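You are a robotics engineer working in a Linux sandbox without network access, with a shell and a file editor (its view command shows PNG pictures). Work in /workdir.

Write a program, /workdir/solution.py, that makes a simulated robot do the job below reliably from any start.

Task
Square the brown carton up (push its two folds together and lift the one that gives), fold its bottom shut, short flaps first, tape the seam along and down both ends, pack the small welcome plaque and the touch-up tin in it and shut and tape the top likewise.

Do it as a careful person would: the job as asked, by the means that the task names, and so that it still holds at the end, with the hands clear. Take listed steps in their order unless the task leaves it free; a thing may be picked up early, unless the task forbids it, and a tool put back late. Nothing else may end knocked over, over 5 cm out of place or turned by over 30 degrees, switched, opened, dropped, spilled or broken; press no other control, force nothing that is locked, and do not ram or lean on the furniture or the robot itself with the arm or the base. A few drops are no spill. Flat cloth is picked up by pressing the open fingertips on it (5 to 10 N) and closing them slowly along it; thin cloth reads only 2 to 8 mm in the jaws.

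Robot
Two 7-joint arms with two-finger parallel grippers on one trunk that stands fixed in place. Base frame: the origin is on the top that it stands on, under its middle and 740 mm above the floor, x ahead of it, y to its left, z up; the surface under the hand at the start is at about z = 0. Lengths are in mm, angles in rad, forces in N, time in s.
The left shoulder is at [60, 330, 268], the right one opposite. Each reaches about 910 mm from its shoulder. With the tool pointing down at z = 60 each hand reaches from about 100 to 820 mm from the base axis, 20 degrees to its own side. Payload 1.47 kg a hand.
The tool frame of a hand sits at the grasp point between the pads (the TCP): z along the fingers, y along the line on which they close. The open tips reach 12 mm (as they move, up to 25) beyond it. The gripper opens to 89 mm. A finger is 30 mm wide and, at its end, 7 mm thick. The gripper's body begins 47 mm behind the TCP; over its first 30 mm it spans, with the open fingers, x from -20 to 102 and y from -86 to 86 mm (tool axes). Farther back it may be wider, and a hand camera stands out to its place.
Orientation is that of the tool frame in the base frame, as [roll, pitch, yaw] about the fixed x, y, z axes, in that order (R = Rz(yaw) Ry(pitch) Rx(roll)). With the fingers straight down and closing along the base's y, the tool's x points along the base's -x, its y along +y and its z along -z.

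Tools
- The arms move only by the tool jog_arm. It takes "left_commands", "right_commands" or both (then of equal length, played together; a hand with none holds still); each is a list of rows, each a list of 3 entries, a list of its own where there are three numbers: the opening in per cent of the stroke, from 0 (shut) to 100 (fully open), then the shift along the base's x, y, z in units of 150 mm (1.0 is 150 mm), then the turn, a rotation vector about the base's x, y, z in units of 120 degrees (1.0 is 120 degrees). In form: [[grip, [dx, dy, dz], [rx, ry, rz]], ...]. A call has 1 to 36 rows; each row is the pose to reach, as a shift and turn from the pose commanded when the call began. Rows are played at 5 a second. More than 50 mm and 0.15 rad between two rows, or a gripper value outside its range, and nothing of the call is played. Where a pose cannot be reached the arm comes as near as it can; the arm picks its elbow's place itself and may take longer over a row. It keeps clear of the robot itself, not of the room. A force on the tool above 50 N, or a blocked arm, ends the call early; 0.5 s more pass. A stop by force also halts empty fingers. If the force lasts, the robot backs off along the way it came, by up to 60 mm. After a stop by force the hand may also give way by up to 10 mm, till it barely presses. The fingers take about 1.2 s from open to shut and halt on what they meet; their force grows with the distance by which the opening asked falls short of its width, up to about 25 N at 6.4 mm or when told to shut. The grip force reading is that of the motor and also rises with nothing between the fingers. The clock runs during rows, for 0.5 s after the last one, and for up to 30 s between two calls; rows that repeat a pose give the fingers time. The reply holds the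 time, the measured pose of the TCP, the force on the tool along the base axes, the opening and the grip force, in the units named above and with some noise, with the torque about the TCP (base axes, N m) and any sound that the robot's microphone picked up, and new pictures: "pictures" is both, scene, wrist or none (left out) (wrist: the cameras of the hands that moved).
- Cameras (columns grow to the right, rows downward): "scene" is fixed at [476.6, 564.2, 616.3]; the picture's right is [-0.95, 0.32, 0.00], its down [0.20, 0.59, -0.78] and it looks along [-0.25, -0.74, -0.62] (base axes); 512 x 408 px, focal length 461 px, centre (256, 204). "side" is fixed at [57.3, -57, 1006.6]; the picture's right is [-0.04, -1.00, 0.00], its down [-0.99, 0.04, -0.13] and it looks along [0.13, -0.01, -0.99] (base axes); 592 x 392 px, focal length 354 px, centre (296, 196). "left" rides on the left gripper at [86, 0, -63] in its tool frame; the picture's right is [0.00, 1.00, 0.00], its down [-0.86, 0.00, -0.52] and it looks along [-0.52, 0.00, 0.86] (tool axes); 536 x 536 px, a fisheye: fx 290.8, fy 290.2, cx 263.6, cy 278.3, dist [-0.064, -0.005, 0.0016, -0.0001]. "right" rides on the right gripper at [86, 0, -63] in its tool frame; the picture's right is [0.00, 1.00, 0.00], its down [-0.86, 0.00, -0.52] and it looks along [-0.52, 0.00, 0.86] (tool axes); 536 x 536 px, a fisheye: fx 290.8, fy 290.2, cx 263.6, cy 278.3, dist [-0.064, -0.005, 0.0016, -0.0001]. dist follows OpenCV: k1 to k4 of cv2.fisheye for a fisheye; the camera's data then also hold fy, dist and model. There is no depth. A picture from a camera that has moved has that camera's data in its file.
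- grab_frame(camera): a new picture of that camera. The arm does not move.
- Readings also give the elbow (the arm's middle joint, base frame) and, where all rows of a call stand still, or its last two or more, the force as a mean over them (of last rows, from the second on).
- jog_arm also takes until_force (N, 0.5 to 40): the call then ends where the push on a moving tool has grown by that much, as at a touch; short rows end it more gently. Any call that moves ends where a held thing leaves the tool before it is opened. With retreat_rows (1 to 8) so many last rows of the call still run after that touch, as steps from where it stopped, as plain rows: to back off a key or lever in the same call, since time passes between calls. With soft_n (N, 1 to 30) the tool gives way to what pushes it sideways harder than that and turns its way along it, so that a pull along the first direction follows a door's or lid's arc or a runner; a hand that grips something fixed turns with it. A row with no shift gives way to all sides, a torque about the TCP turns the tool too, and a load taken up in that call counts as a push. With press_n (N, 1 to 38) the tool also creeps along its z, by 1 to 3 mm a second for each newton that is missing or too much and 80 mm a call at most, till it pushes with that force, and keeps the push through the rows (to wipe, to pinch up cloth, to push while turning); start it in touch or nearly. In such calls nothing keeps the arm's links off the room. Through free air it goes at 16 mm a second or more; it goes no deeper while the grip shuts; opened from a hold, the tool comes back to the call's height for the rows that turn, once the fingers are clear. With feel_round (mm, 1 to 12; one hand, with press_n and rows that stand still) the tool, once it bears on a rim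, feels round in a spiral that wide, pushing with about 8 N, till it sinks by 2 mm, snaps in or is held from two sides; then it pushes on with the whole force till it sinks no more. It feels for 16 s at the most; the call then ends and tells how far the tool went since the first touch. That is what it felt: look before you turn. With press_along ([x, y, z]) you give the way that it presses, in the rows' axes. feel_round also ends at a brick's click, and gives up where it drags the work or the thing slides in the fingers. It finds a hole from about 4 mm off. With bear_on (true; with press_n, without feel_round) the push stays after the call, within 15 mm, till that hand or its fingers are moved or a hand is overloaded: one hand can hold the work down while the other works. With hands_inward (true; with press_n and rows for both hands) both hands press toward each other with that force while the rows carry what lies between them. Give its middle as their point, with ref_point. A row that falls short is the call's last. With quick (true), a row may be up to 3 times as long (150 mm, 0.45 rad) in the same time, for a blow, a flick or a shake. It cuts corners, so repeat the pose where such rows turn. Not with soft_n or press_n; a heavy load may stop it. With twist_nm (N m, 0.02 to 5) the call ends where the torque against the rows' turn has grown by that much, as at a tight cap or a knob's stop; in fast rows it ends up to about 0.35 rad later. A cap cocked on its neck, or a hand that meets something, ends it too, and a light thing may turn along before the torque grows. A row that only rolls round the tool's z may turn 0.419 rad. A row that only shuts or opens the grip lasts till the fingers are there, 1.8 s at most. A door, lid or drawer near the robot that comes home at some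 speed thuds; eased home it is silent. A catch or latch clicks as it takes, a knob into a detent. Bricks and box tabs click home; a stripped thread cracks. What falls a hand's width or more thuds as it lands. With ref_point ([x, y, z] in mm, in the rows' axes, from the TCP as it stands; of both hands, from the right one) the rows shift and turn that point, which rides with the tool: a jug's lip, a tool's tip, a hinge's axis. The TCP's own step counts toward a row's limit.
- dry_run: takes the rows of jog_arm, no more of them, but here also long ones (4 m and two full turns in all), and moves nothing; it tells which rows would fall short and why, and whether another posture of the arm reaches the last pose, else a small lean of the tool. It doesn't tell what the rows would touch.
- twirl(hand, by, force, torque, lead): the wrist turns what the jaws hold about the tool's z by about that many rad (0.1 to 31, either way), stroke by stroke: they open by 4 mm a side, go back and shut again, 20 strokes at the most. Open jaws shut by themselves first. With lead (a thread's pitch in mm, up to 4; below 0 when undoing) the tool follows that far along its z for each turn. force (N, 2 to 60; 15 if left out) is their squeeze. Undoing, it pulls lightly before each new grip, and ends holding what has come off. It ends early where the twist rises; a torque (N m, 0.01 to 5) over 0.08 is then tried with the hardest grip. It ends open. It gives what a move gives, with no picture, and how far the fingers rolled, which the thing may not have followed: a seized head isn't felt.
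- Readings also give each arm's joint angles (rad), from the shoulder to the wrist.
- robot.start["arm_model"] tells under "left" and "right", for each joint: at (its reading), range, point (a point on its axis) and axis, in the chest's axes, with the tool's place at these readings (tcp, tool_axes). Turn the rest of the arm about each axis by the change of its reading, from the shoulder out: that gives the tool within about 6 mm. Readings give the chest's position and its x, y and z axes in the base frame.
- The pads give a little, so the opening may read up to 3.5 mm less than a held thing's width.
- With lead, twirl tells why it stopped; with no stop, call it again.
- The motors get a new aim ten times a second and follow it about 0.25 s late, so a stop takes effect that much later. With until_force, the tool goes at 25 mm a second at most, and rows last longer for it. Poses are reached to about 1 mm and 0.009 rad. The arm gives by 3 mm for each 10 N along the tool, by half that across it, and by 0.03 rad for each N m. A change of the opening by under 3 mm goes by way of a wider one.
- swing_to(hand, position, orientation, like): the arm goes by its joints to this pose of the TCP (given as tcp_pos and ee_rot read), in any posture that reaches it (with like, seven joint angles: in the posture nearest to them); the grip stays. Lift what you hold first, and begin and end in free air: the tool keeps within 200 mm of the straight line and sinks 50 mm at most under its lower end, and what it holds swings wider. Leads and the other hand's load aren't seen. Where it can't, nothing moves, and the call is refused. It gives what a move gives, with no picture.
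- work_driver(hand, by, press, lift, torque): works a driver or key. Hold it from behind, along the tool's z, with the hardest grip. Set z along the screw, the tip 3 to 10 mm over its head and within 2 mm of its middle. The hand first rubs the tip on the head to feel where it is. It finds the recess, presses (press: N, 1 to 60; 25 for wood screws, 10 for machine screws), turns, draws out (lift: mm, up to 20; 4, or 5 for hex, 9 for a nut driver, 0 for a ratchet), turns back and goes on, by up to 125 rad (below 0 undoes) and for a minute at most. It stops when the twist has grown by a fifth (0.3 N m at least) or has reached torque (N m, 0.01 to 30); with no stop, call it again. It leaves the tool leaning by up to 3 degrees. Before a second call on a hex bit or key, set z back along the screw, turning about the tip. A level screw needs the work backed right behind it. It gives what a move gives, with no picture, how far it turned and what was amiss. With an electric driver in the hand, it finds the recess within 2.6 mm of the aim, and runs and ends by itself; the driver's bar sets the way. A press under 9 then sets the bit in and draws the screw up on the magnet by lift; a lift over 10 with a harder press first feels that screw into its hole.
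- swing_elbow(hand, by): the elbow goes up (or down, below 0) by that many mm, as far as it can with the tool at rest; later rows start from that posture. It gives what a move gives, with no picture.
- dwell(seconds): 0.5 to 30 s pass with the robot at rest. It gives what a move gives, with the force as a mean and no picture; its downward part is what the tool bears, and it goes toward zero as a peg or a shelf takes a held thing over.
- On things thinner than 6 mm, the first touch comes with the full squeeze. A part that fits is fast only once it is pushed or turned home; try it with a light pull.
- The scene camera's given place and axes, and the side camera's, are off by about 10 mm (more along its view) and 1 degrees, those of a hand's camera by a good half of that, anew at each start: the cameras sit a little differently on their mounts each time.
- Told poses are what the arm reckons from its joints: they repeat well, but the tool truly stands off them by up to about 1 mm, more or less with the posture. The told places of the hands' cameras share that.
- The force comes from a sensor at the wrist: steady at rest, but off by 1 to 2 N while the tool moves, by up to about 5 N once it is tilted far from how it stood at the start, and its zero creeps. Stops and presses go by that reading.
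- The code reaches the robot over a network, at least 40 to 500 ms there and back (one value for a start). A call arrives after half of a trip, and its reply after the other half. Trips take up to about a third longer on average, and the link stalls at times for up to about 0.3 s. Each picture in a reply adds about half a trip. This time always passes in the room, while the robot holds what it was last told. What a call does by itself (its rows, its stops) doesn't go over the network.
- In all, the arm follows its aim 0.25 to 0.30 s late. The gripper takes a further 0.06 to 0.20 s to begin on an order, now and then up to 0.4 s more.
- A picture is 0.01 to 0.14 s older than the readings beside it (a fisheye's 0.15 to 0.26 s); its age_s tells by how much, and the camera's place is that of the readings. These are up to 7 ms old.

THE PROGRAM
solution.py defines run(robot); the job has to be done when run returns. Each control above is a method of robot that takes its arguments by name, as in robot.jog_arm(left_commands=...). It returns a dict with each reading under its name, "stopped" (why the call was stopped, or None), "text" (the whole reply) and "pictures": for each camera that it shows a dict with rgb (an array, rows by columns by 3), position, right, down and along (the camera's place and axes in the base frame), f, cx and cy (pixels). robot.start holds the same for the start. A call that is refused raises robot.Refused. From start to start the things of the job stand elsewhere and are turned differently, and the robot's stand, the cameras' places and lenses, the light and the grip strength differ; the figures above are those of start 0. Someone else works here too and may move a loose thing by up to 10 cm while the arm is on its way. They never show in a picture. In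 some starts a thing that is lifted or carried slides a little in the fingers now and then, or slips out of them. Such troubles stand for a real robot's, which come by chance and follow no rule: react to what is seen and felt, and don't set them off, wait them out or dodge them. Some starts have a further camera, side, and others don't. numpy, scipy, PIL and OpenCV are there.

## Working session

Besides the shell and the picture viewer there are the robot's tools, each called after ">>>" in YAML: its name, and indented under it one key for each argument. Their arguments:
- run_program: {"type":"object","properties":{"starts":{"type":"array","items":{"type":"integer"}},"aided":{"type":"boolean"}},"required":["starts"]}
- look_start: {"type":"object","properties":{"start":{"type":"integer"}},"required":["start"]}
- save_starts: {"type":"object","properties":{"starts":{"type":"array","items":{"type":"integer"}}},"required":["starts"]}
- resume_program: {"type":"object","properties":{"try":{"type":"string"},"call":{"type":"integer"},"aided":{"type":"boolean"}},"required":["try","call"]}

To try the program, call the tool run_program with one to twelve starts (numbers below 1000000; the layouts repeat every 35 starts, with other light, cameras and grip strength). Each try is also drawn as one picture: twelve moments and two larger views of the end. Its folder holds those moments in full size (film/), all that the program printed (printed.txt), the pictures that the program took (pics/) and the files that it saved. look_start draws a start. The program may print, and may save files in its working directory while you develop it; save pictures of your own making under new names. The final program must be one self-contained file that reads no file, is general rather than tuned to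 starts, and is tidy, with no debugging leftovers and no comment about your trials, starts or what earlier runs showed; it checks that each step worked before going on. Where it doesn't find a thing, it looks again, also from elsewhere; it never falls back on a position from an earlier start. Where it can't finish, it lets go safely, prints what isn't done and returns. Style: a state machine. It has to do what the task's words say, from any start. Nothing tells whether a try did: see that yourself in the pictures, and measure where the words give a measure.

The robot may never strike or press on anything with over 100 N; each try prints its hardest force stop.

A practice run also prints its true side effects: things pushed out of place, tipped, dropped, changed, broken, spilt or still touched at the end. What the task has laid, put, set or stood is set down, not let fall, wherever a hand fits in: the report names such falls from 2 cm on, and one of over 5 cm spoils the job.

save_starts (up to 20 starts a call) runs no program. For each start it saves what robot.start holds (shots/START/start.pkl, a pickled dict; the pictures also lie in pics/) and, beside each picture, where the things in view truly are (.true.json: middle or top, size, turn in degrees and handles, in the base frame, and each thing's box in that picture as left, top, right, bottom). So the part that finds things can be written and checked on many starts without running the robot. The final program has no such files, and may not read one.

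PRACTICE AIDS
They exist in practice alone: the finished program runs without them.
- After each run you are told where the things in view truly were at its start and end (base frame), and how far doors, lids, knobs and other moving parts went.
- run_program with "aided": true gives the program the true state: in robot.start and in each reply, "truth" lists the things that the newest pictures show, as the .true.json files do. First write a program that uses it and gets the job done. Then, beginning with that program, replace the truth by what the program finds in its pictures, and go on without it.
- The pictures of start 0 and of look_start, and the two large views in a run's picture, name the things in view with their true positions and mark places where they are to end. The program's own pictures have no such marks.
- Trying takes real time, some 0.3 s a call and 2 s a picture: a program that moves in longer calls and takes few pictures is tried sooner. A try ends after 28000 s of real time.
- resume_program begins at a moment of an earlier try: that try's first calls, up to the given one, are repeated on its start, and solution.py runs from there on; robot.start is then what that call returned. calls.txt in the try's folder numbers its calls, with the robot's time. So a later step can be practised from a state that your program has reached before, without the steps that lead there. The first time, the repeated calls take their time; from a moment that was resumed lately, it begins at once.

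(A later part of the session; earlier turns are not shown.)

```bash
cd /workdir && cat src/30_rig.py
```

```text
# ---------------------------------------------------------------- moving the robot

class Rig:
    """The robot's controls in terms of poses, with what has to be kept clear of."""

    def __init__(self, robot):
        self.robot, self.reply = robot, robot.start
        self.aim = {hand: self.pose(hand) for hand in HANDS}
        self.grip = {hand: min(100.0, self.width(hand) / 0.888) for hand in HANDS}
        self.load = {hand: np.zeros((0, 4)) for hand in HANDS}
        self.mounts = {hand: np.zeros(6) for hand in HANDS}
        self.blocks = {}
        self.sounds = []
        self.random = np.random.default_rng(1)

    def note(self, reply):
        self.reply = reply
        for told in reply["text"].splitlines():
            if told.startswith("heard:"):
                self.sounds += [sound.strip() for sound in told[6:].split(",")]

    def pose(self, hand):
        R = Rotation.from_euler("xyz", self.reply[hand + "_ee_rot"]).as_matrix()
        return Pose(self.reply[hand + "_tcp_pos"], R)

    def joints(self, hand):
        return vec(*self.reply[hand + "_joint angles"])

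    def width(self, hand):
        return self.reply[hand + "_gripper_width"]

    def force(self, hand):
        return vec(*self.reply.get(hand + "_mean force", self.reply[hand + "_force"]))

    def picture(self, camera):
        balls = [POSTS]
        for hand in HANDS:
            centres, radii, _ = arm_balls(hand, self.joints(hand), self.tool_balls(hand))
            balls.append(np.delete(np.column_stack([centres[0], radii]), [len(BALLS) - 2, len(BALLS) - 1], 0))
        return View(self.robot.grab_frame(camera=camera)["pictures"][camera], self.mounts[camera], np.vstack(balls))

    def look(self, *hands):
        self.rest()
        return [self.picture(hand) for hand in hands]

    def look_from(self, poses):
        self.travel_both({hand: [pose] for hand, pose in poses.items()})
        return self.look(*poses)

    def tool_balls(self, hand):
        jaws = JAW_BALLS * vec(1, 0.3 + 0.007 * self.grip[hand], 1, 1)
        return np.vstack([jaws, self.load[hand]])

    def space(self, hand, ignore=(), alone=False):
        other = OTHER[hand]
        centres, radii, _ = arm_balls(other, self.joints(other), self.tool_balls(other))
        blocks = [block for name, some in self.blocks.items() if name not in ignore for block in some]
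        return Space(hand, self.tool_balls(hand), None if alone else (centres, radii), blocks)

    def merely_let_go(self):
        """Whether the last call ended only because an empty hand left what it was touching."""
        return any(f"({hand} hand): the held thing left" in self.reply["text"] and not len(self.load[hand])
                   for hand in HANDS)

    def jog(self, paths, **options):
        """One call with a row for each pose; tells whether the hands got to the last."""
        starts = dict(self.aim)
        rows = {hand + "_commands": [[float(self.grip[hand]), ((pose.p - starts[hand].p) / 150).tolist(),
                                      (rotvec(pose.R @ starts[hand].R.T) / np.radians(120)).tolist()]
                                     for pose in path] for hand, path in paths.items()}
        self.note(self.robot.jog_arm(**rows, **options))
        self.aim.update({hand: path[-1] for hand, path in paths.items()})
        astray = [hand for hand in HANDS if self.reply["stopped"]
                  or np.any(np.array(self.aim[hand].gap(self.pose(hand))) > (16, 0.12))]
        for hand in astray:
            self.aim[hand] = now = self.pose(hand)
            if hand in paths and "on the row's line" in self.reply["text"]:
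                way = [pose for a, b in zip([starts[hand]] + paths[hand], paths[hand])
                       for pose in line(a, b, 0.3, 0.003)]
                self.aim[hand] = min(way, key=lambda pose: np.dot(pose.gap(now), (1, 20)))
        return not astray

    def play(self, paths, grips=None, **options):
        """Plays equally long lists of poses, one a hand; tells whether they ran to their end."""
        self.grip.update(grips or {})
        while all(paths.values()):
            lead = max(len(line(self.aim[hand], path[0], 45, 0.145)) for hand, path in paths.items())
            paths = {hand: [self.aim[hand].toward(path[0], k / lead) for k in range(1, lead)] + path
                     for hand, path in paths.items()}
            played = 36
            if not self.jog({hand: path[:played] for hand, path in paths.items()}, **options):
                if not self.merely_let_go():
                    return False
                row = re.search(r"in row (\d+)", self.reply["text"])
                played = int(row[1]) - 1 if row else min(36, *map(len, paths.values())) - 1
            paths = {hand: path[played:] for hand, path in paths.items()}
        return True

    def move(self, hand, *poses, step=35.0, grip=None, **options):
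        """One hand goes straight from pose to pose."""
        path = [self.aim[hand]]
        for pose in poses:
            path += line(path[-1], pose, step)
        return self.play({hand: path[1:]}, None if grip is None else {hand: grip}, **options)

    def move_both(self, poses, step=35.0, grips=None, **options):
        count = max(len(line(self.aim[hand], pose, step)) for hand, pose in poses.items())
        return self.play({hand: [self.aim[hand].toward(pose, k / count) for k in range(1, count + 1)]
                          for hand, pose in poses.items()}, grips, **options)

    def shift(self, hand, by, **options):
        return self.move(hand, self.aim[hand].shifted(by), **options)

    def set_grip(self, hand, opening):
        self.play({hand: [self.aim[hand]]}, {hand: opening})

    def set_grips(self, left, right):
        if (left, right) != (self.grip[LEFT], self.grip[RIGHT]):
            self.move_both(self.aim, grips={LEFT: left, RIGHT: right})

    def bear(self, hand, along, force, zero, farthest=14):
        """Edges on until the hand pushes with this force; tells whether it does."""
        gone = 0
        for _ in range(10):
            lack = force + (self.force(hand) - zero) @ along
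            if abs(lack) < 0.15 * force:
                return True
            step = np.clip(lack / 3, -5, 5)
            gone += step
            if gone > farthest:
                break
            self.shift(hand, step * along, step=2.5)
        return False

    def rest(self, seconds=0.5):
        self.note(self.robot.dwell(seconds=seconds))

    def swing(self, hand, q, halvings=1):
        """Goes straight in the joints to posture q, in parts that keep the tool near its chord."""
        start = self.joints(hand)
        tips = link_frames(hand, np.linspace(start, q, 12))[0][:, 6]
        tame = (norm(tips - np.linspace(tips[0], tips[-1], 12)).max() < 120
                and tips[:, 2].min() > tips[[0, -1], 2].min() - 30)
        if tame:
            pose = tool_pose(hand, q)
            try:
                self.note(self.robot.swing_to(
                    hand=hand, position=pose.p.tolist(), like=q.tolist(),
                    orientation=Rotation.from_matrix(pose.R).as_euler("xyz").tolist()))
            except self.robot.Refused:
                if not halvings:
                    return False
                halvings -= 1
            else:
                self.aim[hand] = pose
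                if not self.reply["stopped"]:
                    return True
                self.aim = {either: self.pose(either) for either in HANDS}
                need(self.merely_let_go(), f"the {hand} arm was stopped on its way")
                return self.swing(hand, q, halvings)
        return self.swing(hand, (start + q) / 2, halvings) and self.swing(hand, q, halvings)

    def travel(self, hand, *courses, ignore=(), alone=False):
        """Goes by a free way to the first pose of one of the courses, in a posture that suits
        its later poses. Earlier courses are preferred. Gives the number of the one taken."""
        along, space, now = self.space(hand, ignore, alone), self.space(hand), self.joints(hand)
        if len(courses[0]) == 1 and np.all(np.array(self.aim[hand].gap(courses[0][0])) < (12, 0.05)):
            return 0
        for seeds in (40 + 60 // len(courses), 240):
            choices = []
            for number, course in enumerate(courses):
                found = [(merit - 0.04 * number, number, q) for merit, q in along.postures(course, now, seeds)]
                choices += [choice for choice in found if space.clearance(choice[2])[0] > -5][:3]
                if choices and max(choice[0] for choice in choices) > 3.7 - 0.06 * number:
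                    break
            for _, number, q in sorted(choices, key=lambda choice: -choice[0])[:6]:
                way = space.way(self.joints(hand), q, self.random)
                if way and all(self.swing(hand, stop) for stop in way):
                    return number
        raise NoWay(f"the {hand} arm finds no way to {courses[0][0].p.round()}")

    def travel_both(self, courses, ignore=()):
        """Each hand goes to the first pose of its course; one that finds no way lets the other go first."""
        def go(hand):
            self.travel(hand, courses[hand], ignore=ignore, alone=True)

        first, *second = courses
        try:
            go(first)
        except NoWay:
            second.append(first)
        for hand in second:
            go(hand)
```

```bash
cd /workdir && cat src/80_job.py
```

```text
# ---------------------------------------------------------------- the job

def surroundings(side, width=690):
    """What the arms keep out of at this bench: its shelves, walls and rack, and the leaflet's stand.
    side 1: the robot faces the wall; -1: it has the wall behind it. width: how far off the rack is."""
    bench = Pose() if side > 0 else Pose.flat(295, 0, 180)
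    fixed = [((455, -900, 375), (900, 10, 620)), ((465, -900, 920), (900, 150, 1200)),
             ((700, -900, 0), (900, 900, 1200)), ((-900, -900, 0), (0, -width, 1200)),
             ((-900, -1200, 0), (900, -830, 1200))]
    return ([Block(*corners, bench) for corners in fixed]
            + [Block((0, -480, 0), (200, y, 305), bench @ Pose(x * X, turn(Y, 29.5))) for x, y in ((348, 75), (440, 165))])


def viewpoints(hand):
    """Poses from which a hand looks over the table, the most telling first."""
    side, back, ahead = SIDE[hand], axes((sind(10), 0, -cosd(10)), X), axes(-Z, -X)
    return [Pose((260, 150 * side, 400), from_end(hand, 22)), Pose((250, 230 * side, 340), back),
            Pose((330, 200 * side, 330), ahead), Pose((250, 460 * side, 330), back),
            Pose((200, 110 * side, 380), back), Pose((330, 400 * side, 330), ahead)]


PARKING = {PLAQUE: Pose.flat(560, 255), TIN: Pose.flat(410, 275)}
TURNS = {PLAQUE: (0, 180), TIN: range(0, 360, 45)}
GRASPS = {PLAQUE: [from_above(4, yaw, offset, lean) for offset in (0, 35, -35, 60, -60) for lean in (0, 20, -20)
                   for yaw in TURNS[PLAQUE]],
          TIN: [from_above(22, yaw, 0, lean) for lean in (0, 20, -20) for yaw in TURNS[TIN]]}


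class Job:
    """The state machine. Each state looks, acts, checks and gives the next state."""

    ATTEMPTS = 4

    def __init__(self, robot):
        self.rig = Rig(robot)
        self.lying = {}         # where the loose things were last seen
        self.held = {}          # for each hand, what it holds and how
        self.side = self.box = self.gun_home = self.taper = None
        self.end = "bottom"
        self.to_do = ["square the carton up", "fold the bottom shut", "tape the bottom", "pack the plaque",
                      "pack the tin", "fold the top shut", "tape the top"]
        self.failures = {}

    def run(self):
        state = self.survey
        while state:
            log("STATE", state.__name__)  # DEV
            try:
                state = state()
            except (Trouble, self.rig.robot.Refused) as trouble:
                print(f"{state.__name__} ({self.end}): {trouble}")
                log("TROUBLE", trouble)  # DEV
                self.failures[state, self.end] = self.failed(state) + 1
                self.back_off()
                if self.failed(state) >= self.ATTEMPTS:
                    return self.give_up()
        print("The carton is packed and taped.")

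    def failed(self, state):
        return self.failures.get((state, self.end), 0)

    def done(self, task):
        self.to_do = [other for other in self.to_do if other != task]

    def back_off(self):
        """Takes both hands off the work."""
        rig = self.rig
        for hand in HANDS:
            if hand in self.held and not holds(rig, hand, self.held[hand][0]):
                self.lying.pop(self.held.pop(hand)[0], None)
                rig.load[hand] = np.zeros((0, 4))
            if hand not in self.held and 1.5 < rig.width(hand) < 10:
                rig.set_grip(hand, 20)
            if rig.aim[hand].p[2] < 260:
                rig.shift(hand, 15 * Z - 25 * rig.aim[hand].R[:, 2], step=10)
                rig.shift(hand, min(130, 290 - rig.aim[hand].p[2]) * Z, until_force=15)

    def give_up(self):
        for hand, (name, _) in list(self.held.items()):
            try:
                self.put(hand, [self.gun_home if name == GUN else self.lying[name]])
            except (Trouble, self.rig.robot.Refused) as trouble:
                print(f"The {name} could not be put down: {trouble}")
        print("Not done: " + ", ".join(self.to_do or ["put the tape gun back"]))

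    # ------------------------------------------------------------ looking

    def looks(self, first=0):
        """Ever more views, from one viewpoint after another."""
        views = []
        for poses in list(zip(*map(viewpoints, HANDS)))[first:]:
            try:
                views = views + self.rig.look_from({hand: pose for hand, pose in zip(HANDS, poses) if hand not in self.held})
            except NoWay:
                continue
            yield views

    def spot(self, name, views):
        """Looks for a loose thing in these views and notes where it lies."""
        taken = [block for other in (PLAQUE, GUN) if other != name for block in self.rig.blocks.get(other, [])]
        figure = (name in self.lying and recognise(name, self.lying[name], views)) or find(name, views, taken)
        seen(self.rig, name, figure, views)  # DEV
        if figure:
            self.note(name, figure.pose)
        return figure

    def note(self, name, pose):
        self.lying[name] = pose
        self.rig.blocks[name] = [Block(*corners, pose) for corners in OUTLINE[name]]

    def locate(self, name):
        need(any(self.spot(name, views) for views in self.looks()), f"the {name} is not to be seen")
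        return self.lying[name]

    def still_there(self, name, *hands):
        figure = recognise(name, self.lying[name], self.rig.look(*hands))
        return figure and self.lying[name].gap(figure.pose)[0] < 8

    def locate_carton(self, figure_at):
        """Fits the opened carton where it is expected, then farther and farther from there."""
        for views in self.looks():
            for offsets in ([(0, 0)], [(x, y) for x in (-70, 0, 70) for y in (-70, 0, 70)]):
                figures = [figure_at(self.box.shifted((x, y, 0))) for x, y in offsets]
                for figure in figures:
                    fit([figure], views, (30, 18, 10, 6, 4))
                figure = max(figures, key=lambda one: one.match)
                seen(self.rig, "box", figure, views)  # DEV
                if shows(figure, 40):
                    self.box = figure.pose.shifted(self.box.p[2] * Z)
                    self.rig.blocks[CARTON] = [Block(*bounds(figure.build(*figure.values[3:])), figure.pose)]
                    return figure.values[3:], views
        raise Trouble("the carton does not look as it should")

    def locate_box(self, short, long):
        """Finds the standing carton; gives the angles of its short and long flaps, and the views."""
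        return self.locate_carton(lambda box: box_figure(box, short, long))

    # ------------------------------------------------------------ handling loose things

    def take(self, hand, name, grasps):
        """Picks a thing up, unless the hand has it already; gives the grasp."""
        rig = self.rig
        if hand in self.held:
            return self.held[hand][1]
        rig.set_grip(hand, opening(name, 25))
        for _ in range(3):
            pose = self.lying.get(name) or self.locate(name)
            grasp = grasps[rig.travel(hand, *[[(pose @ one).shifted(HOVER), pose @ one] for one in grasps], ignore=[name])]
            if not self.spot(name, rig.look(hand)):
                self.locate(name)
            elif pose.gap(self.lying[name])[0] < 12:
                pose = Pose(self.lying[name].p, pose.R) if name == TIN else self.lying[name]
                grasp_thing(rig, hand, name, pose, grasp)
                self.held[hand] = name, grasp
                return grasp
        raise Trouble(f"the {name} is not where it was seen")

    def put(self, hand, goals):
        name, grasp = self.held[hand]
        self.note(name, put_down(self.rig, hand, name, grasp, goals))
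        del self.held[hand]

    def park(self, name):
        self.take(self.packer, name, GRASPS[name])
        self.put(self.packer, [PARKING[name] @ Pose.flat(0, 0, yaw) for yaw in TURNS[name]])

    def pack(self, name, x):
        """Sets a thing into the carton; one that cannot be gripped upright where it lies is moved first."""
        upright = GRASPS[name][:len(TURNS[name])]
        try:
            grasp = self.take(self.packer, name, upright)
        except NoWay:
            self.park(name)
            grasp = self.take(self.packer, name, upright)
        inside = set_inside(self.rig, self.packer, name, self.box, grasp, x)
        if not inside:
            self.park(name)
        self.held.pop(self.packer, None)
        need(inside, f"the {name} does not get down to the carton's floor")
        self.done(f"pack the {name}")

    @property
    def packer(self):
        return LEFT if self.side > 0 else RIGHT

    # ------------------------------------------------------------ the states

    def survey(self):
        """Finds the things, and from them how the hands' cameras truly sit."""
        rig = self.rig
        rig.blocks = {"room": surroundings(1) + surroundings(-1) + [Block((-900, -900, 0), (900, 900, 60))]}
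        rig.set_grips(100, 100)
        for views in self.looks():
            if len(views) < 6:
                continue
            for pose in search(Figure(BROWN, flat_parts), views, LOOKS[CARTON][2], [], 1):
                fit([Figure(BROWN, flat_parts, pose)], views, mounts=rig.mounts.values())
            figures = {name: self.spot(name, views) for name in LOOKS}
            if all(figures.values()):
                fit(figures.values(), views, mounts=rig.mounts.values())
                for name, figure in figures.items():
                    self.note(name, figure.pose)
                    seen(rig, name, figure, views)  # DEV
                self.side = facing(self.lying[CARTON])
                rig.blocks["room"] = surroundings(self.side, max(690, abs(self.lying[GUN].p[1]) + 135))
                return self.clear_bench
        raise Trouble("not to be seen: " + ", ".join(name for name in LOOKS if name not in self.lying))

    def clear_bench(self):
        """Moves the plaque and the tin out of the room that the carton and the hands need."""
        flat = self.lying[CARTON]
        needed = [Block((-160, -330, 0), (160, 165, 50), pose) for pose in (flat, squaring_place(flat))]
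        needed.append(Block((110, -450, 0), (370, 450, 50)))
        for name in (PLAQUE, TIN):
            pose = self.lying.get(name) or self.locate(name)
            if any((block.distance(pose.at(HULL[name][:, :3])) < HULL[name][:, 3]).any() for block in needed):
                self.park(name)
        return self.centre_carton

    def centre_carton(self):
        for _ in range(4):
            flat = self.locate(CARTON)
            way, angle = flat.gap(squaring_place(flat))
            if way < 7 and angle < 0.035:
                return self.square_carton
            drag_flat(self.rig, flat, squaring_place(flat), self.check_flat)
            self.note(CARTON, squaring_place(flat))
        raise Trouble("the flat carton does not follow the hands")

    def check_flat(self):
        need(self.still_there(CARTON, *HANDS), "the carton has been moved")

    def square_carton(self):
        flat = self.lying[CARTON]
        square_up(self.rig, flat, (0, -1.5, 1.5, 0)[self.failed(self.square_carton)], self.check_flat)
        self.box = Pose.flat(*flat.p[:2], wrap(flat.yaw, 180), 89)
        self.rig.blocks[CARTON] = [Block((-137, -160, -89), (137, 160, 89), self.box)]
        return self.stand_bottom_up

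    def stand_bottom_up(self):
        (angle,), _ = self.locate_carton(lambda tube: Figure(BROWN, tube_parts, tube, [85], [10]))
        need(abs(angle - 90) < 25, "the carton has not stayed open")
        stand_carton(self.rig, self.box, self.side)
        self.done("square the carton up")
        self.expect_box(Pose.flat(BENCH, 0, 0, ON_FLAPS))
        return self.fold_short

    def expect_box(self, box):
        self.box, self.rig.blocks[CARTON] = box, carton_block(box)

    def fold_short(self):
        self.locate_box(0, 0)
        fold_short_flaps(self.rig, self.box, 150 if self.end == "bottom" else 138)
        return self.fold_long

    def fold_long(self):
        self.locate_box(84, 0)
        fold_long_flaps(self.rig, self.box)
        return self.slide_to_taping

    def slide_to_taping(self):
        self.locate_box(86, 42)
        self.done(f"fold the {self.end} shut")
        goal = Pose.flat(205, -35, -2, self.box.p[2])
        slide_carton(self.rig, self.box, goal, 118)
        self.box = goal
        return self.tack

    def take_gun(self):
        fresh = RIGHT not in self.held and GUN in self.lying
        grasp = self.take(RIGHT, GUN, [GUN_GRASP])
        if fresh:
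            self.gun_home = self.lying[GUN]
        return grasp

    def tack(self):
        self.locate_box(86, 42)
        self.taper = Taper(self.rig, self.box, self.take_gun())
        self.taper.tack()
        return self.tape

    def tape(self):
        _, views = self.locate_box(90, 90)
        log("tack share", tape_share(self.box, views, range(-60, -25, 8), [LID]))  # DEV
        self.taper.box, self.taper.grasp = self.box, self.take_gun()
        self.taper.strip()
        return self.return_gun

    def return_gun(self):
        self.take_gun()
        self.put(RIGHT, [self.gun_home])
        return self.inspect_tape

    def inspect_tape(self):
        _, views = self.locate_box(90, 90)
        shares = [tape_share(self.box, views, range(-115, 116, 10), [LID])]
        shares += [tape_share(self.box, views, [y], LID - np.arange(10, 41, 6)) for y in (124, -124)]
        log("tape shares", shares)  # DEV
        self.done(f"tape the {self.end}")
        return self.slide_to_bench if self.end == "bottom" else None

    def slide_to_bench(self):
        self.locate_box(90, 90)
        goal = Pose.flat(BENCH, 0, 0, ON_FLAPS)
        slide_carton(self.rig, self.box, goal, 60)
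        self.box = goal
        return self.turn_upright

    def turn_upright(self):
        self.locate_box(90, 90)
        flip_carton(self.rig, self.box)
        self.expect_box(Pose.flat(BENCH, 0, 0, LID))
        self.end = "top"
        return self.pack_plaque

    def pack_plaque(self):
        self.locate_box(0, 0)
        self.pack(PLAQUE, 0)
        return self.make_room

    def make_room(self):
        push_plaque_aside(self.rig, self.packer, self.box)
        return self.pack_tin

    def pack_tin(self):
        self.locate_box(0, 0)
        self.pack(TIN, 5)
        return self.fold_short


def run(robot):
    Job(robot).run()
```

```bash
cd /workdir && cat src/40_view.py src/45_figures.py src/58_things.py
```

```text
# ---------------------------------------------------------------- pictures

POSTS = np.array([(0, 0, z, 30) for z in range(120, 700, 35)] + [(0, 0, 25, 58), (0, 0, 70, 45)]
                 + [(x, 0, 90, 42) for x in (-80, -40, 0, 40)]
                 + [(60, y, z, 66 - z / 15) for y in (-330, 330) for z in range(0, 200, 40)], float)
MOUNT_DOUBT = vec(6, 6, 6, 0.01, 0.01, 0.01)        # how far a hand camera may sit off its told place


class View:
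    """A hand camera's picture, with the balls of the robot that stand in it."""

    def __init__(self, picture, mount, balls):
        rgb = np.asarray(picture["rgb"], np.float32)
        self.mount, self.light = mount, np.log(cv2.GaussianBlur(rgb, (0, 0), 0.7) + 6)
        self.told = Pose(picture["position"], np.column_stack([picture[k] for k in ("right", "down", "along")]))
        self.centre, self.focal = vec(picture["cx"], picture["cy"]), vec(picture["f"], picture["fy"])
        self.bend = np.append(picture["dist"][::-1], 1)
        self.balls = balls[norm(balls[:, :3] - self.told.p) > balls[:, 3] + 15]

    @property
    def pose(self):
        return self.told @ Pose(self.mount[:3], Rotation.from_rotvec(self.mount[3:]).as_matrix())

    def pixels(self, points):
        local = self.pose.inverse().at(points)
        aside = norm(local[..., :2]) + 1e-9
        angle = np.minimum(np.arctan2(aside, local[..., 2]), 1.6)
        return self.centre + self.focal * local[..., :2] * (angle * np.polyval(self.bend, angle ** 2) / aside)[..., None]

    def holds(self, pixels):
        size = vec(*self.light.shape[1::-1])
        return (np.abs(pixels - size / 2) < size / 2 - 4).all(-1) & (norm((pixels - self.centre) / self.focal) < 0.98)

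    def sees(self, points):
        rays, centres = points - self.pose.p, self.balls[:, :3] - self.pose.p
        nearest = np.clip(unit(rays) @ centres.T, 0, norm(rays)[..., None])
        miss = norm(centres) ** 2 - 2 * nearest * (unit(rays) @ centres.T) + nearest ** 2
        return self.holds(self.pixels(points)) & (miss > self.balls[:, 3] ** 2).all(-1)

    def tint(self, colour, pixels):
        """How strongly these pixels show a colour, given as weights of log red, green and blue."""
        return ndimage.map_coordinates(self.light @ colour, np.moveaxis(pixels, -1, 0)[::-1], order=1, mode="nearest")


def cuboid(corner, opposite):
    return np.stack(np.meshgrid(*zip(corner, opposite)), -1).reshape(-1, 3).astype(float)


def disc(x, y, z, radius):
    return np.array([(x + radius * cosd(a), y + radius * sind(a), z) for a in range(0, 360, 15)])


def bounds(parts):
    return np.vstack(parts).min(0), np.vstack(parts).max(0)


class Figure:
    """A thing as it shows: convex parts of one colour. Its values are x, y, yaw and those that
    `build` makes the parts from; `doubt` tells how far off each may be."""

    def __init__(self, colour, build, pose=Pose(), values=(), doubt=()):
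        self.colour, self.build = colour, build
        self.values, self.doubt = vec(*pose.p[:2], pose.yaw, *values), vec(40, 40, 15, *doubt)
        self.match = self.seen = 0.0

    @property
    def pose(self):
        return Pose.flat(*self.values[:3])

    def corners(self, values):
        return Pose.flat(*values[:3]).at(np.vstack(self.build(*values[3:])))

    def outline(self, view):
        """Visible points of the outline as weights of the corners, and their normals in the picture,
        a pixel long or, close by, as long as a mm and a half."""
        corners = self.corners(self.values)
        rays = (corners - view.pose.p) @ axes(corners.mean(0) - view.pose.p, view.pose.R[:, 0])
        flat = (300 * rays[:, :2] / np.maximum(rays[:, 2:], 1)).astype(np.float32)
        firsts = np.cumsum([0] + [len(part) for part in self.build(*self.values[3:])])
        rims = [first + cv2.convexHull(flat[first:last], returnPoints=False)[:, 0]
                for first, last in zip(firsts, firsts[1:])]
        weights, tangents, pick = [], [], np.eye(len(corners))
        for rim in rims:
            for a, b in zip(rim, np.roll(rim, -1)):
                count = int(norm(flat[b] - flat[a]) / 6 + 0.8)
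                for share in (np.arange(count) + 0.5) / max(count, 1):
                    weight = pick[a] + share * (pick[b] - pick[a])
                    x, y, depth = weight @ rays
                    beside = 300 * vec(x, y) / depth + 3 * unit(flat[b] - flat[a])[::-1] * (1, -1)
                    if all(cv2.pointPolygonTest(flat[other], beside, True) < -2 for other in rims):
                        weights.append(weight)
                        tangents.append(unit(corners[b] - corners[a]))
        weights = np.reshape(weights, (-1, len(corners)))
        points = weights @ corners
        shown = view.sees(points)
        ahead = view.pixels(points + np.reshape(tangents, (-1, 3))) - view.pixels(points)
        normals = unit(ahead)[:, ::-1] * (1, -1) * np.maximum(1, 450 / norm(points - view.pose.p))[:, None]
        return weights[shown], normals[shown]


def find_edges(view, colour, pixels, normals, span):
    """How far along each normal the colour ends, and whether it does."""
    steps = np.arange(-span - 4, span + 4.1, 0.25)
    probes = pixels[:, None] + steps[:, None] * normals[:, None]
    fall = -14 * ndimage.gaussian_filter1d(view.tint(colour, probes), 4, order=1) * view.holds(probes)
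    peak = (fall == ndimage.maximum_filter1d(fall, 9)) & (fall > 0.25) & (np.abs(steps) <= span)
    best = (peak * np.minimum(fall, 0.7) * np.exp(-0.7 * (steps / span) ** 2)).argmax(1)
    return steps[best], peak.any(1)


def fit(figures, views, spans=(18, 10, 6, 4), mounts=()):
    """Moves the figures' outlines onto the edges in the views, correcting these camera mounts too."""
    unknowns = [(figure.values, figure.values.copy(), figure.doubt) for figure in figures]
    unknowns += [(mount, np.zeros(6), MOUNT_DOUBT) for mount in mounts]

    def outline_pixels():
        corners = {figure: figure.corners(figure.values) for figure in figures}
        return [view.pixels(weights @ corners[figure]) for figure, view, weights, _ in outlines]

    for span in spans:
        outlines = [(figure, view, *figure.outline(view)) for figure in figures for view in views]
        pixels = outline_pixels()
        offsets, found = map(np.concatenate, zip(*[find_edges(view, figure.colour, some, normals, span)
                                                   for (figure, view, _, normals), some in zip(outlines, pixels)]))
        pixels, normals, slopes = np.vstack(pixels), np.vstack([outline[3] for outline in outlines]), []
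        for values, _, doubt in unknowns:
            for nudge in np.diag(doubt / 100):
                values += nudge
                slopes.append(100 * ((np.vstack(outline_pixels()) - pixels) * normals).sum(1) / norm(normals) ** 2)
                values -= nudge
        slopes, left = np.array(slopes), offsets
        strain = np.concatenate([(values - expected) / doubt for values, expected, doubt in unknowns])
        for scale in np.geomspace(span, span / 5, 6):
            trust = 0.3 * found / (1 + (left / scale) ** 2)
            step = np.linalg.solve(slopes * trust @ slopes.T + np.eye(len(slopes)), slopes * trust @ offsets - strain)
            left = offsets - step @ slopes
        for values, _, doubt in unknowns:
            values += step[:len(values)] * doubt
            step = step[len(values):]
    for figure in figures:
        own = np.concatenate([np.full(len(weights), other is figure) for other, _, weights, _ in outlines])
        figure.seen = own.sum()
        figure.match = (own & found & (np.abs(left) < 2)).sum() / max(own.sum(), 1)


CELL = 4
GROUND = np.stack(np.meshgrid(np.arange(-360, 700, CELL), np.arange(-780, 780, CELL), [0], indexing="ij"), -1)[:, :, 0]


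def search(figure, views, yaws, taken, count=5):
    """The likeliest poses of a low thing, from the views laid over each other on its top's level."""
    parts = figure.build(*figure.values[3:])
    points = GROUND + np.vstack(parts)[:, 2].max() * Z
    shown = sights = np.zeros(points.shape[:2])
    for view in views:
        seen, tint = view.sees(points), view.tint(figure.colour, view.pixels(points))
        if seen.any():
            shown, sights = shown + seen * np.clip(tint - np.median(tint[seen]), 0, 1), sights + seen
    shown, seen = np.float32(shown / (sights + 0.5)), np.float32(sights > 0)
    half, scores = int(norm(np.vstack(parts)[:, :2]).max() / CELL) + 8, []
    for yaw in yaws:
        inside = np.zeros((2 * half + 1,) * 2, np.float32)
        for part in parts:
            cells = np.round((part @ turn(Z, yaw).T)[:, 1::-1] / CELL + half).astype(np.int32)
            cv2.fillConvexPoly(inside, cv2.convexHull(cells), 1)
        around = np.float32(np.abs(ndimage.distance_transform_edt(1 - inside) - 3.5) < 2)
        inner, outer = (cv2.filter2D(shown, -1, mask) / np.maximum(cv2.filter2D(seen, -1, mask), 0.7 * mask.sum())
                        for mask in (inside, around))
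        scores.append(inner - outer)
    best, poses = np.max(scores, 0), []
    for block in taken:
        best[block.distance(GROUND) < 15] = 0
    for _ in range(count):
        cell = np.unravel_index(best.argmax(), best.shape)
        if best[cell] > 0.12:
            poses.append(Pose.flat(*GROUND[cell][:2], yaws[np.argmax([score[cell] for score in scores])]))
            poses[-1].score = best[cell]  # DEV
        best[norm(GROUND - GROUND[cell]) < 60] = 0
    return poses


# ---------------------------------------------------------------- how the things look
# Each colour is scaled so that the thing stands out from the table by about 1.

CARTON, PLAQUE, TIN, GUN = "carton", "plaque", "tin", "tape gun"
BROWN, RED, GREEN, DARK_GREEN = vec(2, 0, -2), vec(1.1, -1.6, 0.5), vec(-2.2, 3, -1.1), vec(-1.5, 2, -1)
ORANGE, GREY = vec(1, 1.5, -2.5), vec(1, 1, 1) / 3


def flat_parts():
    """The flat carton about the middle of the wall it lies on; the fold at y = -290 gives."""
    return [np.vstack([cuboid((-135, 117, 0), (135, 117, 7)), cuboid((-137, -288, 4.5), (137, -288, 12))])]


def plaque_parts(floor=0):
    return [cuboid((-93, -25, floor + 3), (93, 25, floor + 19))]


def tin_parts(floor=0):
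    """The dab of paint on the lid."""
    return [disc(0, 0, floor + 46, 9.2)]


def gun_parts():
    """The handle and the reel's hub."""
    return [cuboid((-58, -9.5, 14), (65, 9, 42)), disc(129.5, 26.3, 52.7, 36.6)]


def tube_parts(angle):
    """The opened carton lying on its side, its end walls risen by this angle."""
    wall = cuboid((-135, -121, 0), (135, 121, 0))
    return [np.vstack([wall + (0, 85 * cosd(angle), 2), wall + (0, -85 * cosd(angle), 6 + 170 * sind(angle))])]


def box_figure(box, short, long):
    """The standing carton with its upper flaps folded by about these angles."""
    def parts(*angles):
        built = [cuboid((-88.5, -123.5, 1), (88.5, 123.5, box.p[2] + 49))]
        for angle, hinge, half in zip(angles, ((0, 122, 46.5), (0, -122, 46.5), (87, 0, 50.5), (-87, 0, 50.5)),
                                      (83, 83, 119, 119)):
            outward = unit(hinge * vec(1, 1, 0))
            along, normal = flap_axes(outward, angle)
            built.append(hinge + box.p[2] * Z + cuboid((0, -half, -1.5), (86, half, 1.5))
                         @ np.array([along, np.cross(Z, outward), normal]))
        return built

    return Figure(BROWN, parts, box, (short, short, long, long), [4] * 4)


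LOOKS = {CARTON: (BROWN, flat_parts, range(-90, 90, 5)), GUN: (RED, gun_parts, range(0, 360, 8)),
         PLAQUE: (DARK_GREEN, plaque_parts, range(0, 180, 8)), TIN: (GREEN, tin_parts, [0])}


def shows(figure, least=12):
    return figure.seen >= least and figure.match > 0.65


def recognise(name, pose, views):
    """The thing's figure fitted near this pose, or None."""
    figure = Figure(*LOOKS[name][:2], pose)
    fit([figure], views)
    return figure if shows(figure, 8 if name == TIN else 25) else None


def find(name, views, taken):
    """The thing's figure wherever it lies on the table outside the blocks, or None."""
    colour, parts, yaws = LOOKS[name]
    for pose in search(Figure(GREEN if name == PLAQUE else colour, parts), views, yaws, taken):
        figure = recognise(name, pose, views)
        if figure and name == CARTON:
            turned = figure.pose @ Pose.flat(0, -170, 180)
            if slot_depth(turned, views) > slot_depth(figure.pose, views):
                figure = recognise(name, turned, views)
        if figure:
            return figure
    return None


def excess(colour, points, beside, views):
    """For each point, how much more of the colour it has than the places beside it; nan if unseen."""
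    total = count = 0
    for view in views:
        trio = points + np.multiply.outer((0, 1, -1), beside)[:, None]
        seen, (here, *others) = view.sees(trio).all(0), view.tint(colour, view.pixels(trio))
        total, count = total + seen * (here - np.mean(others, 0)), count + seen
    return np.where(count, total / np.maximum(count, 1), np.nan)


def slot_depth(flat, views):
    """How dark the slots between the upper flaps are where this pose has them."""
    slots = vec(-120, -100, -80, -60, 60, 80, 100, 120)[:, None] * X
    return max(np.nansum(excess(-GREY, flat.at(slots + (0, y, 12)), 12 * flat.R[:, 1], views))
               for y in range(-55, -44, 2))


def tape_share(box, views, ys, zs):
    """The share of these places round the carton's seam that is seen to bear tape."""
    places = box.at([(x, y, z) for x in (-9, 9) for y in ys for z in zs])
    tint = excess(ORANGE, places, 48 * box.R[:, 0], views)
    return (tint > 0.3).sum() / max(np.isfinite(tint).sum(), 1)


# ---------------------------------------------------------------- picking and placing
# A loose thing's frame: origin on the table under its middle (the gun: its handle), x along it.

WIDTH = {PLAQUE: 52, TIN: 51, GUN: 23}
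OUTLINE = {PLAQUE: [((-100, -26, 0), (100, 26, 19))], TIN: [((-26, -26, 0), (26, 26, 46))],
           GUN: [((-65, -13, 0), (75, 13, 46)), ((73, -29, 0), (185, 83, 60)), ((185, -48, 0), (250, 30, 58))],
           CARTON: [((-137, -290, 0), (137, 120, 14))]}
HULL = {PLAQUE: np.array([(x, 0, 10, 28) for x in (-80, -40, 40, 80)], float),
        TIN: np.array([(0, 0, 23, 33)], float),
        GUN: np.array([(-45, 0, 29, 18), (-10, 0, 29, 18), (55, 0, 29, 18), (195, -15, 29, 32), (232, -28, 29, 30)]
                      + [(129 + 31 * cosd(a), 27 + 31 * sind(a), 29, 34) for a in range(0, 360, 60)])}
HOVER = 100 * Z


def from_above(height, yaw=0, offset=0, lean=0):
    """A grasp with the fingertips at this height."""
    R = turn(Z, yaw) @ turn(Y, lean) @ axes(-Z, X)
    return placed(R, (0, 0, 22), (offset, 0, height + 15 * abs(sind(lean))))


def opening(name, spare):
    return (WIDTH[name] + spare) / 0.888


def holds(rig, hand, name):
    return abs(rig.width(hand) - WIDTH[name]) < 6


def grasp_thing(rig, hand, name, pose, grasp):
    """From above the thing, goes down, grips it and lifts it."""
    target = pose @ grasp
    down = rig.move(hand, target.shifted(HOVER), target.shifted(55 * Z)) and rig.move(hand, target, until_force=9)
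    if down:
        rig.set_grip(hand, 0)
        if not holds(rig, hand, name):
            rig.set_grip(hand, opening(name, 25))
    rig.shift(hand, HOVER, step=15)
    need(down and holds(rig, hand, name), f"the {name} is not in the hand")
    rig.blocks.pop(name, None)
    rig.load[hand] = np.column_stack([grasp.inverse().at(HULL[name][:, :3]), HULL[name][:, 3]])


def lower(rig, hand, target, start=25):
    """Lowers the held thing until it is borne; gives how far above the target that was."""
    rig.move(hand, target.shifted(start * Z), step=20)
    rig.move(hand, target.shifted(-4 * Z), step=4, until_force=4)
    return rig.pose(hand).p[2] - target.p[2]


def let_go(rig, hand, name, spare=20):
    rig.set_grip(hand, opening(name, spare))
    rig.load[hand] = np.zeros((0, 4))


def put_down(rig, hand, name, grasp, goals):
    """Sets the held thing on the table at the first goal that can be reached; gives that goal."""
    goal = goals[rig.travel(hand, *[[(goal @ grasp).shifted(HOVER), goal @ grasp] for goal in goals])]
    need(holds(rig, hand, name), f"the {name} has slipped out of the hand")
    lower(rig, hand, goal @ grasp, 45)
    let_go(rig, hand, name)
    rig.shift(hand, HOVER, step=20)
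    return goal
```

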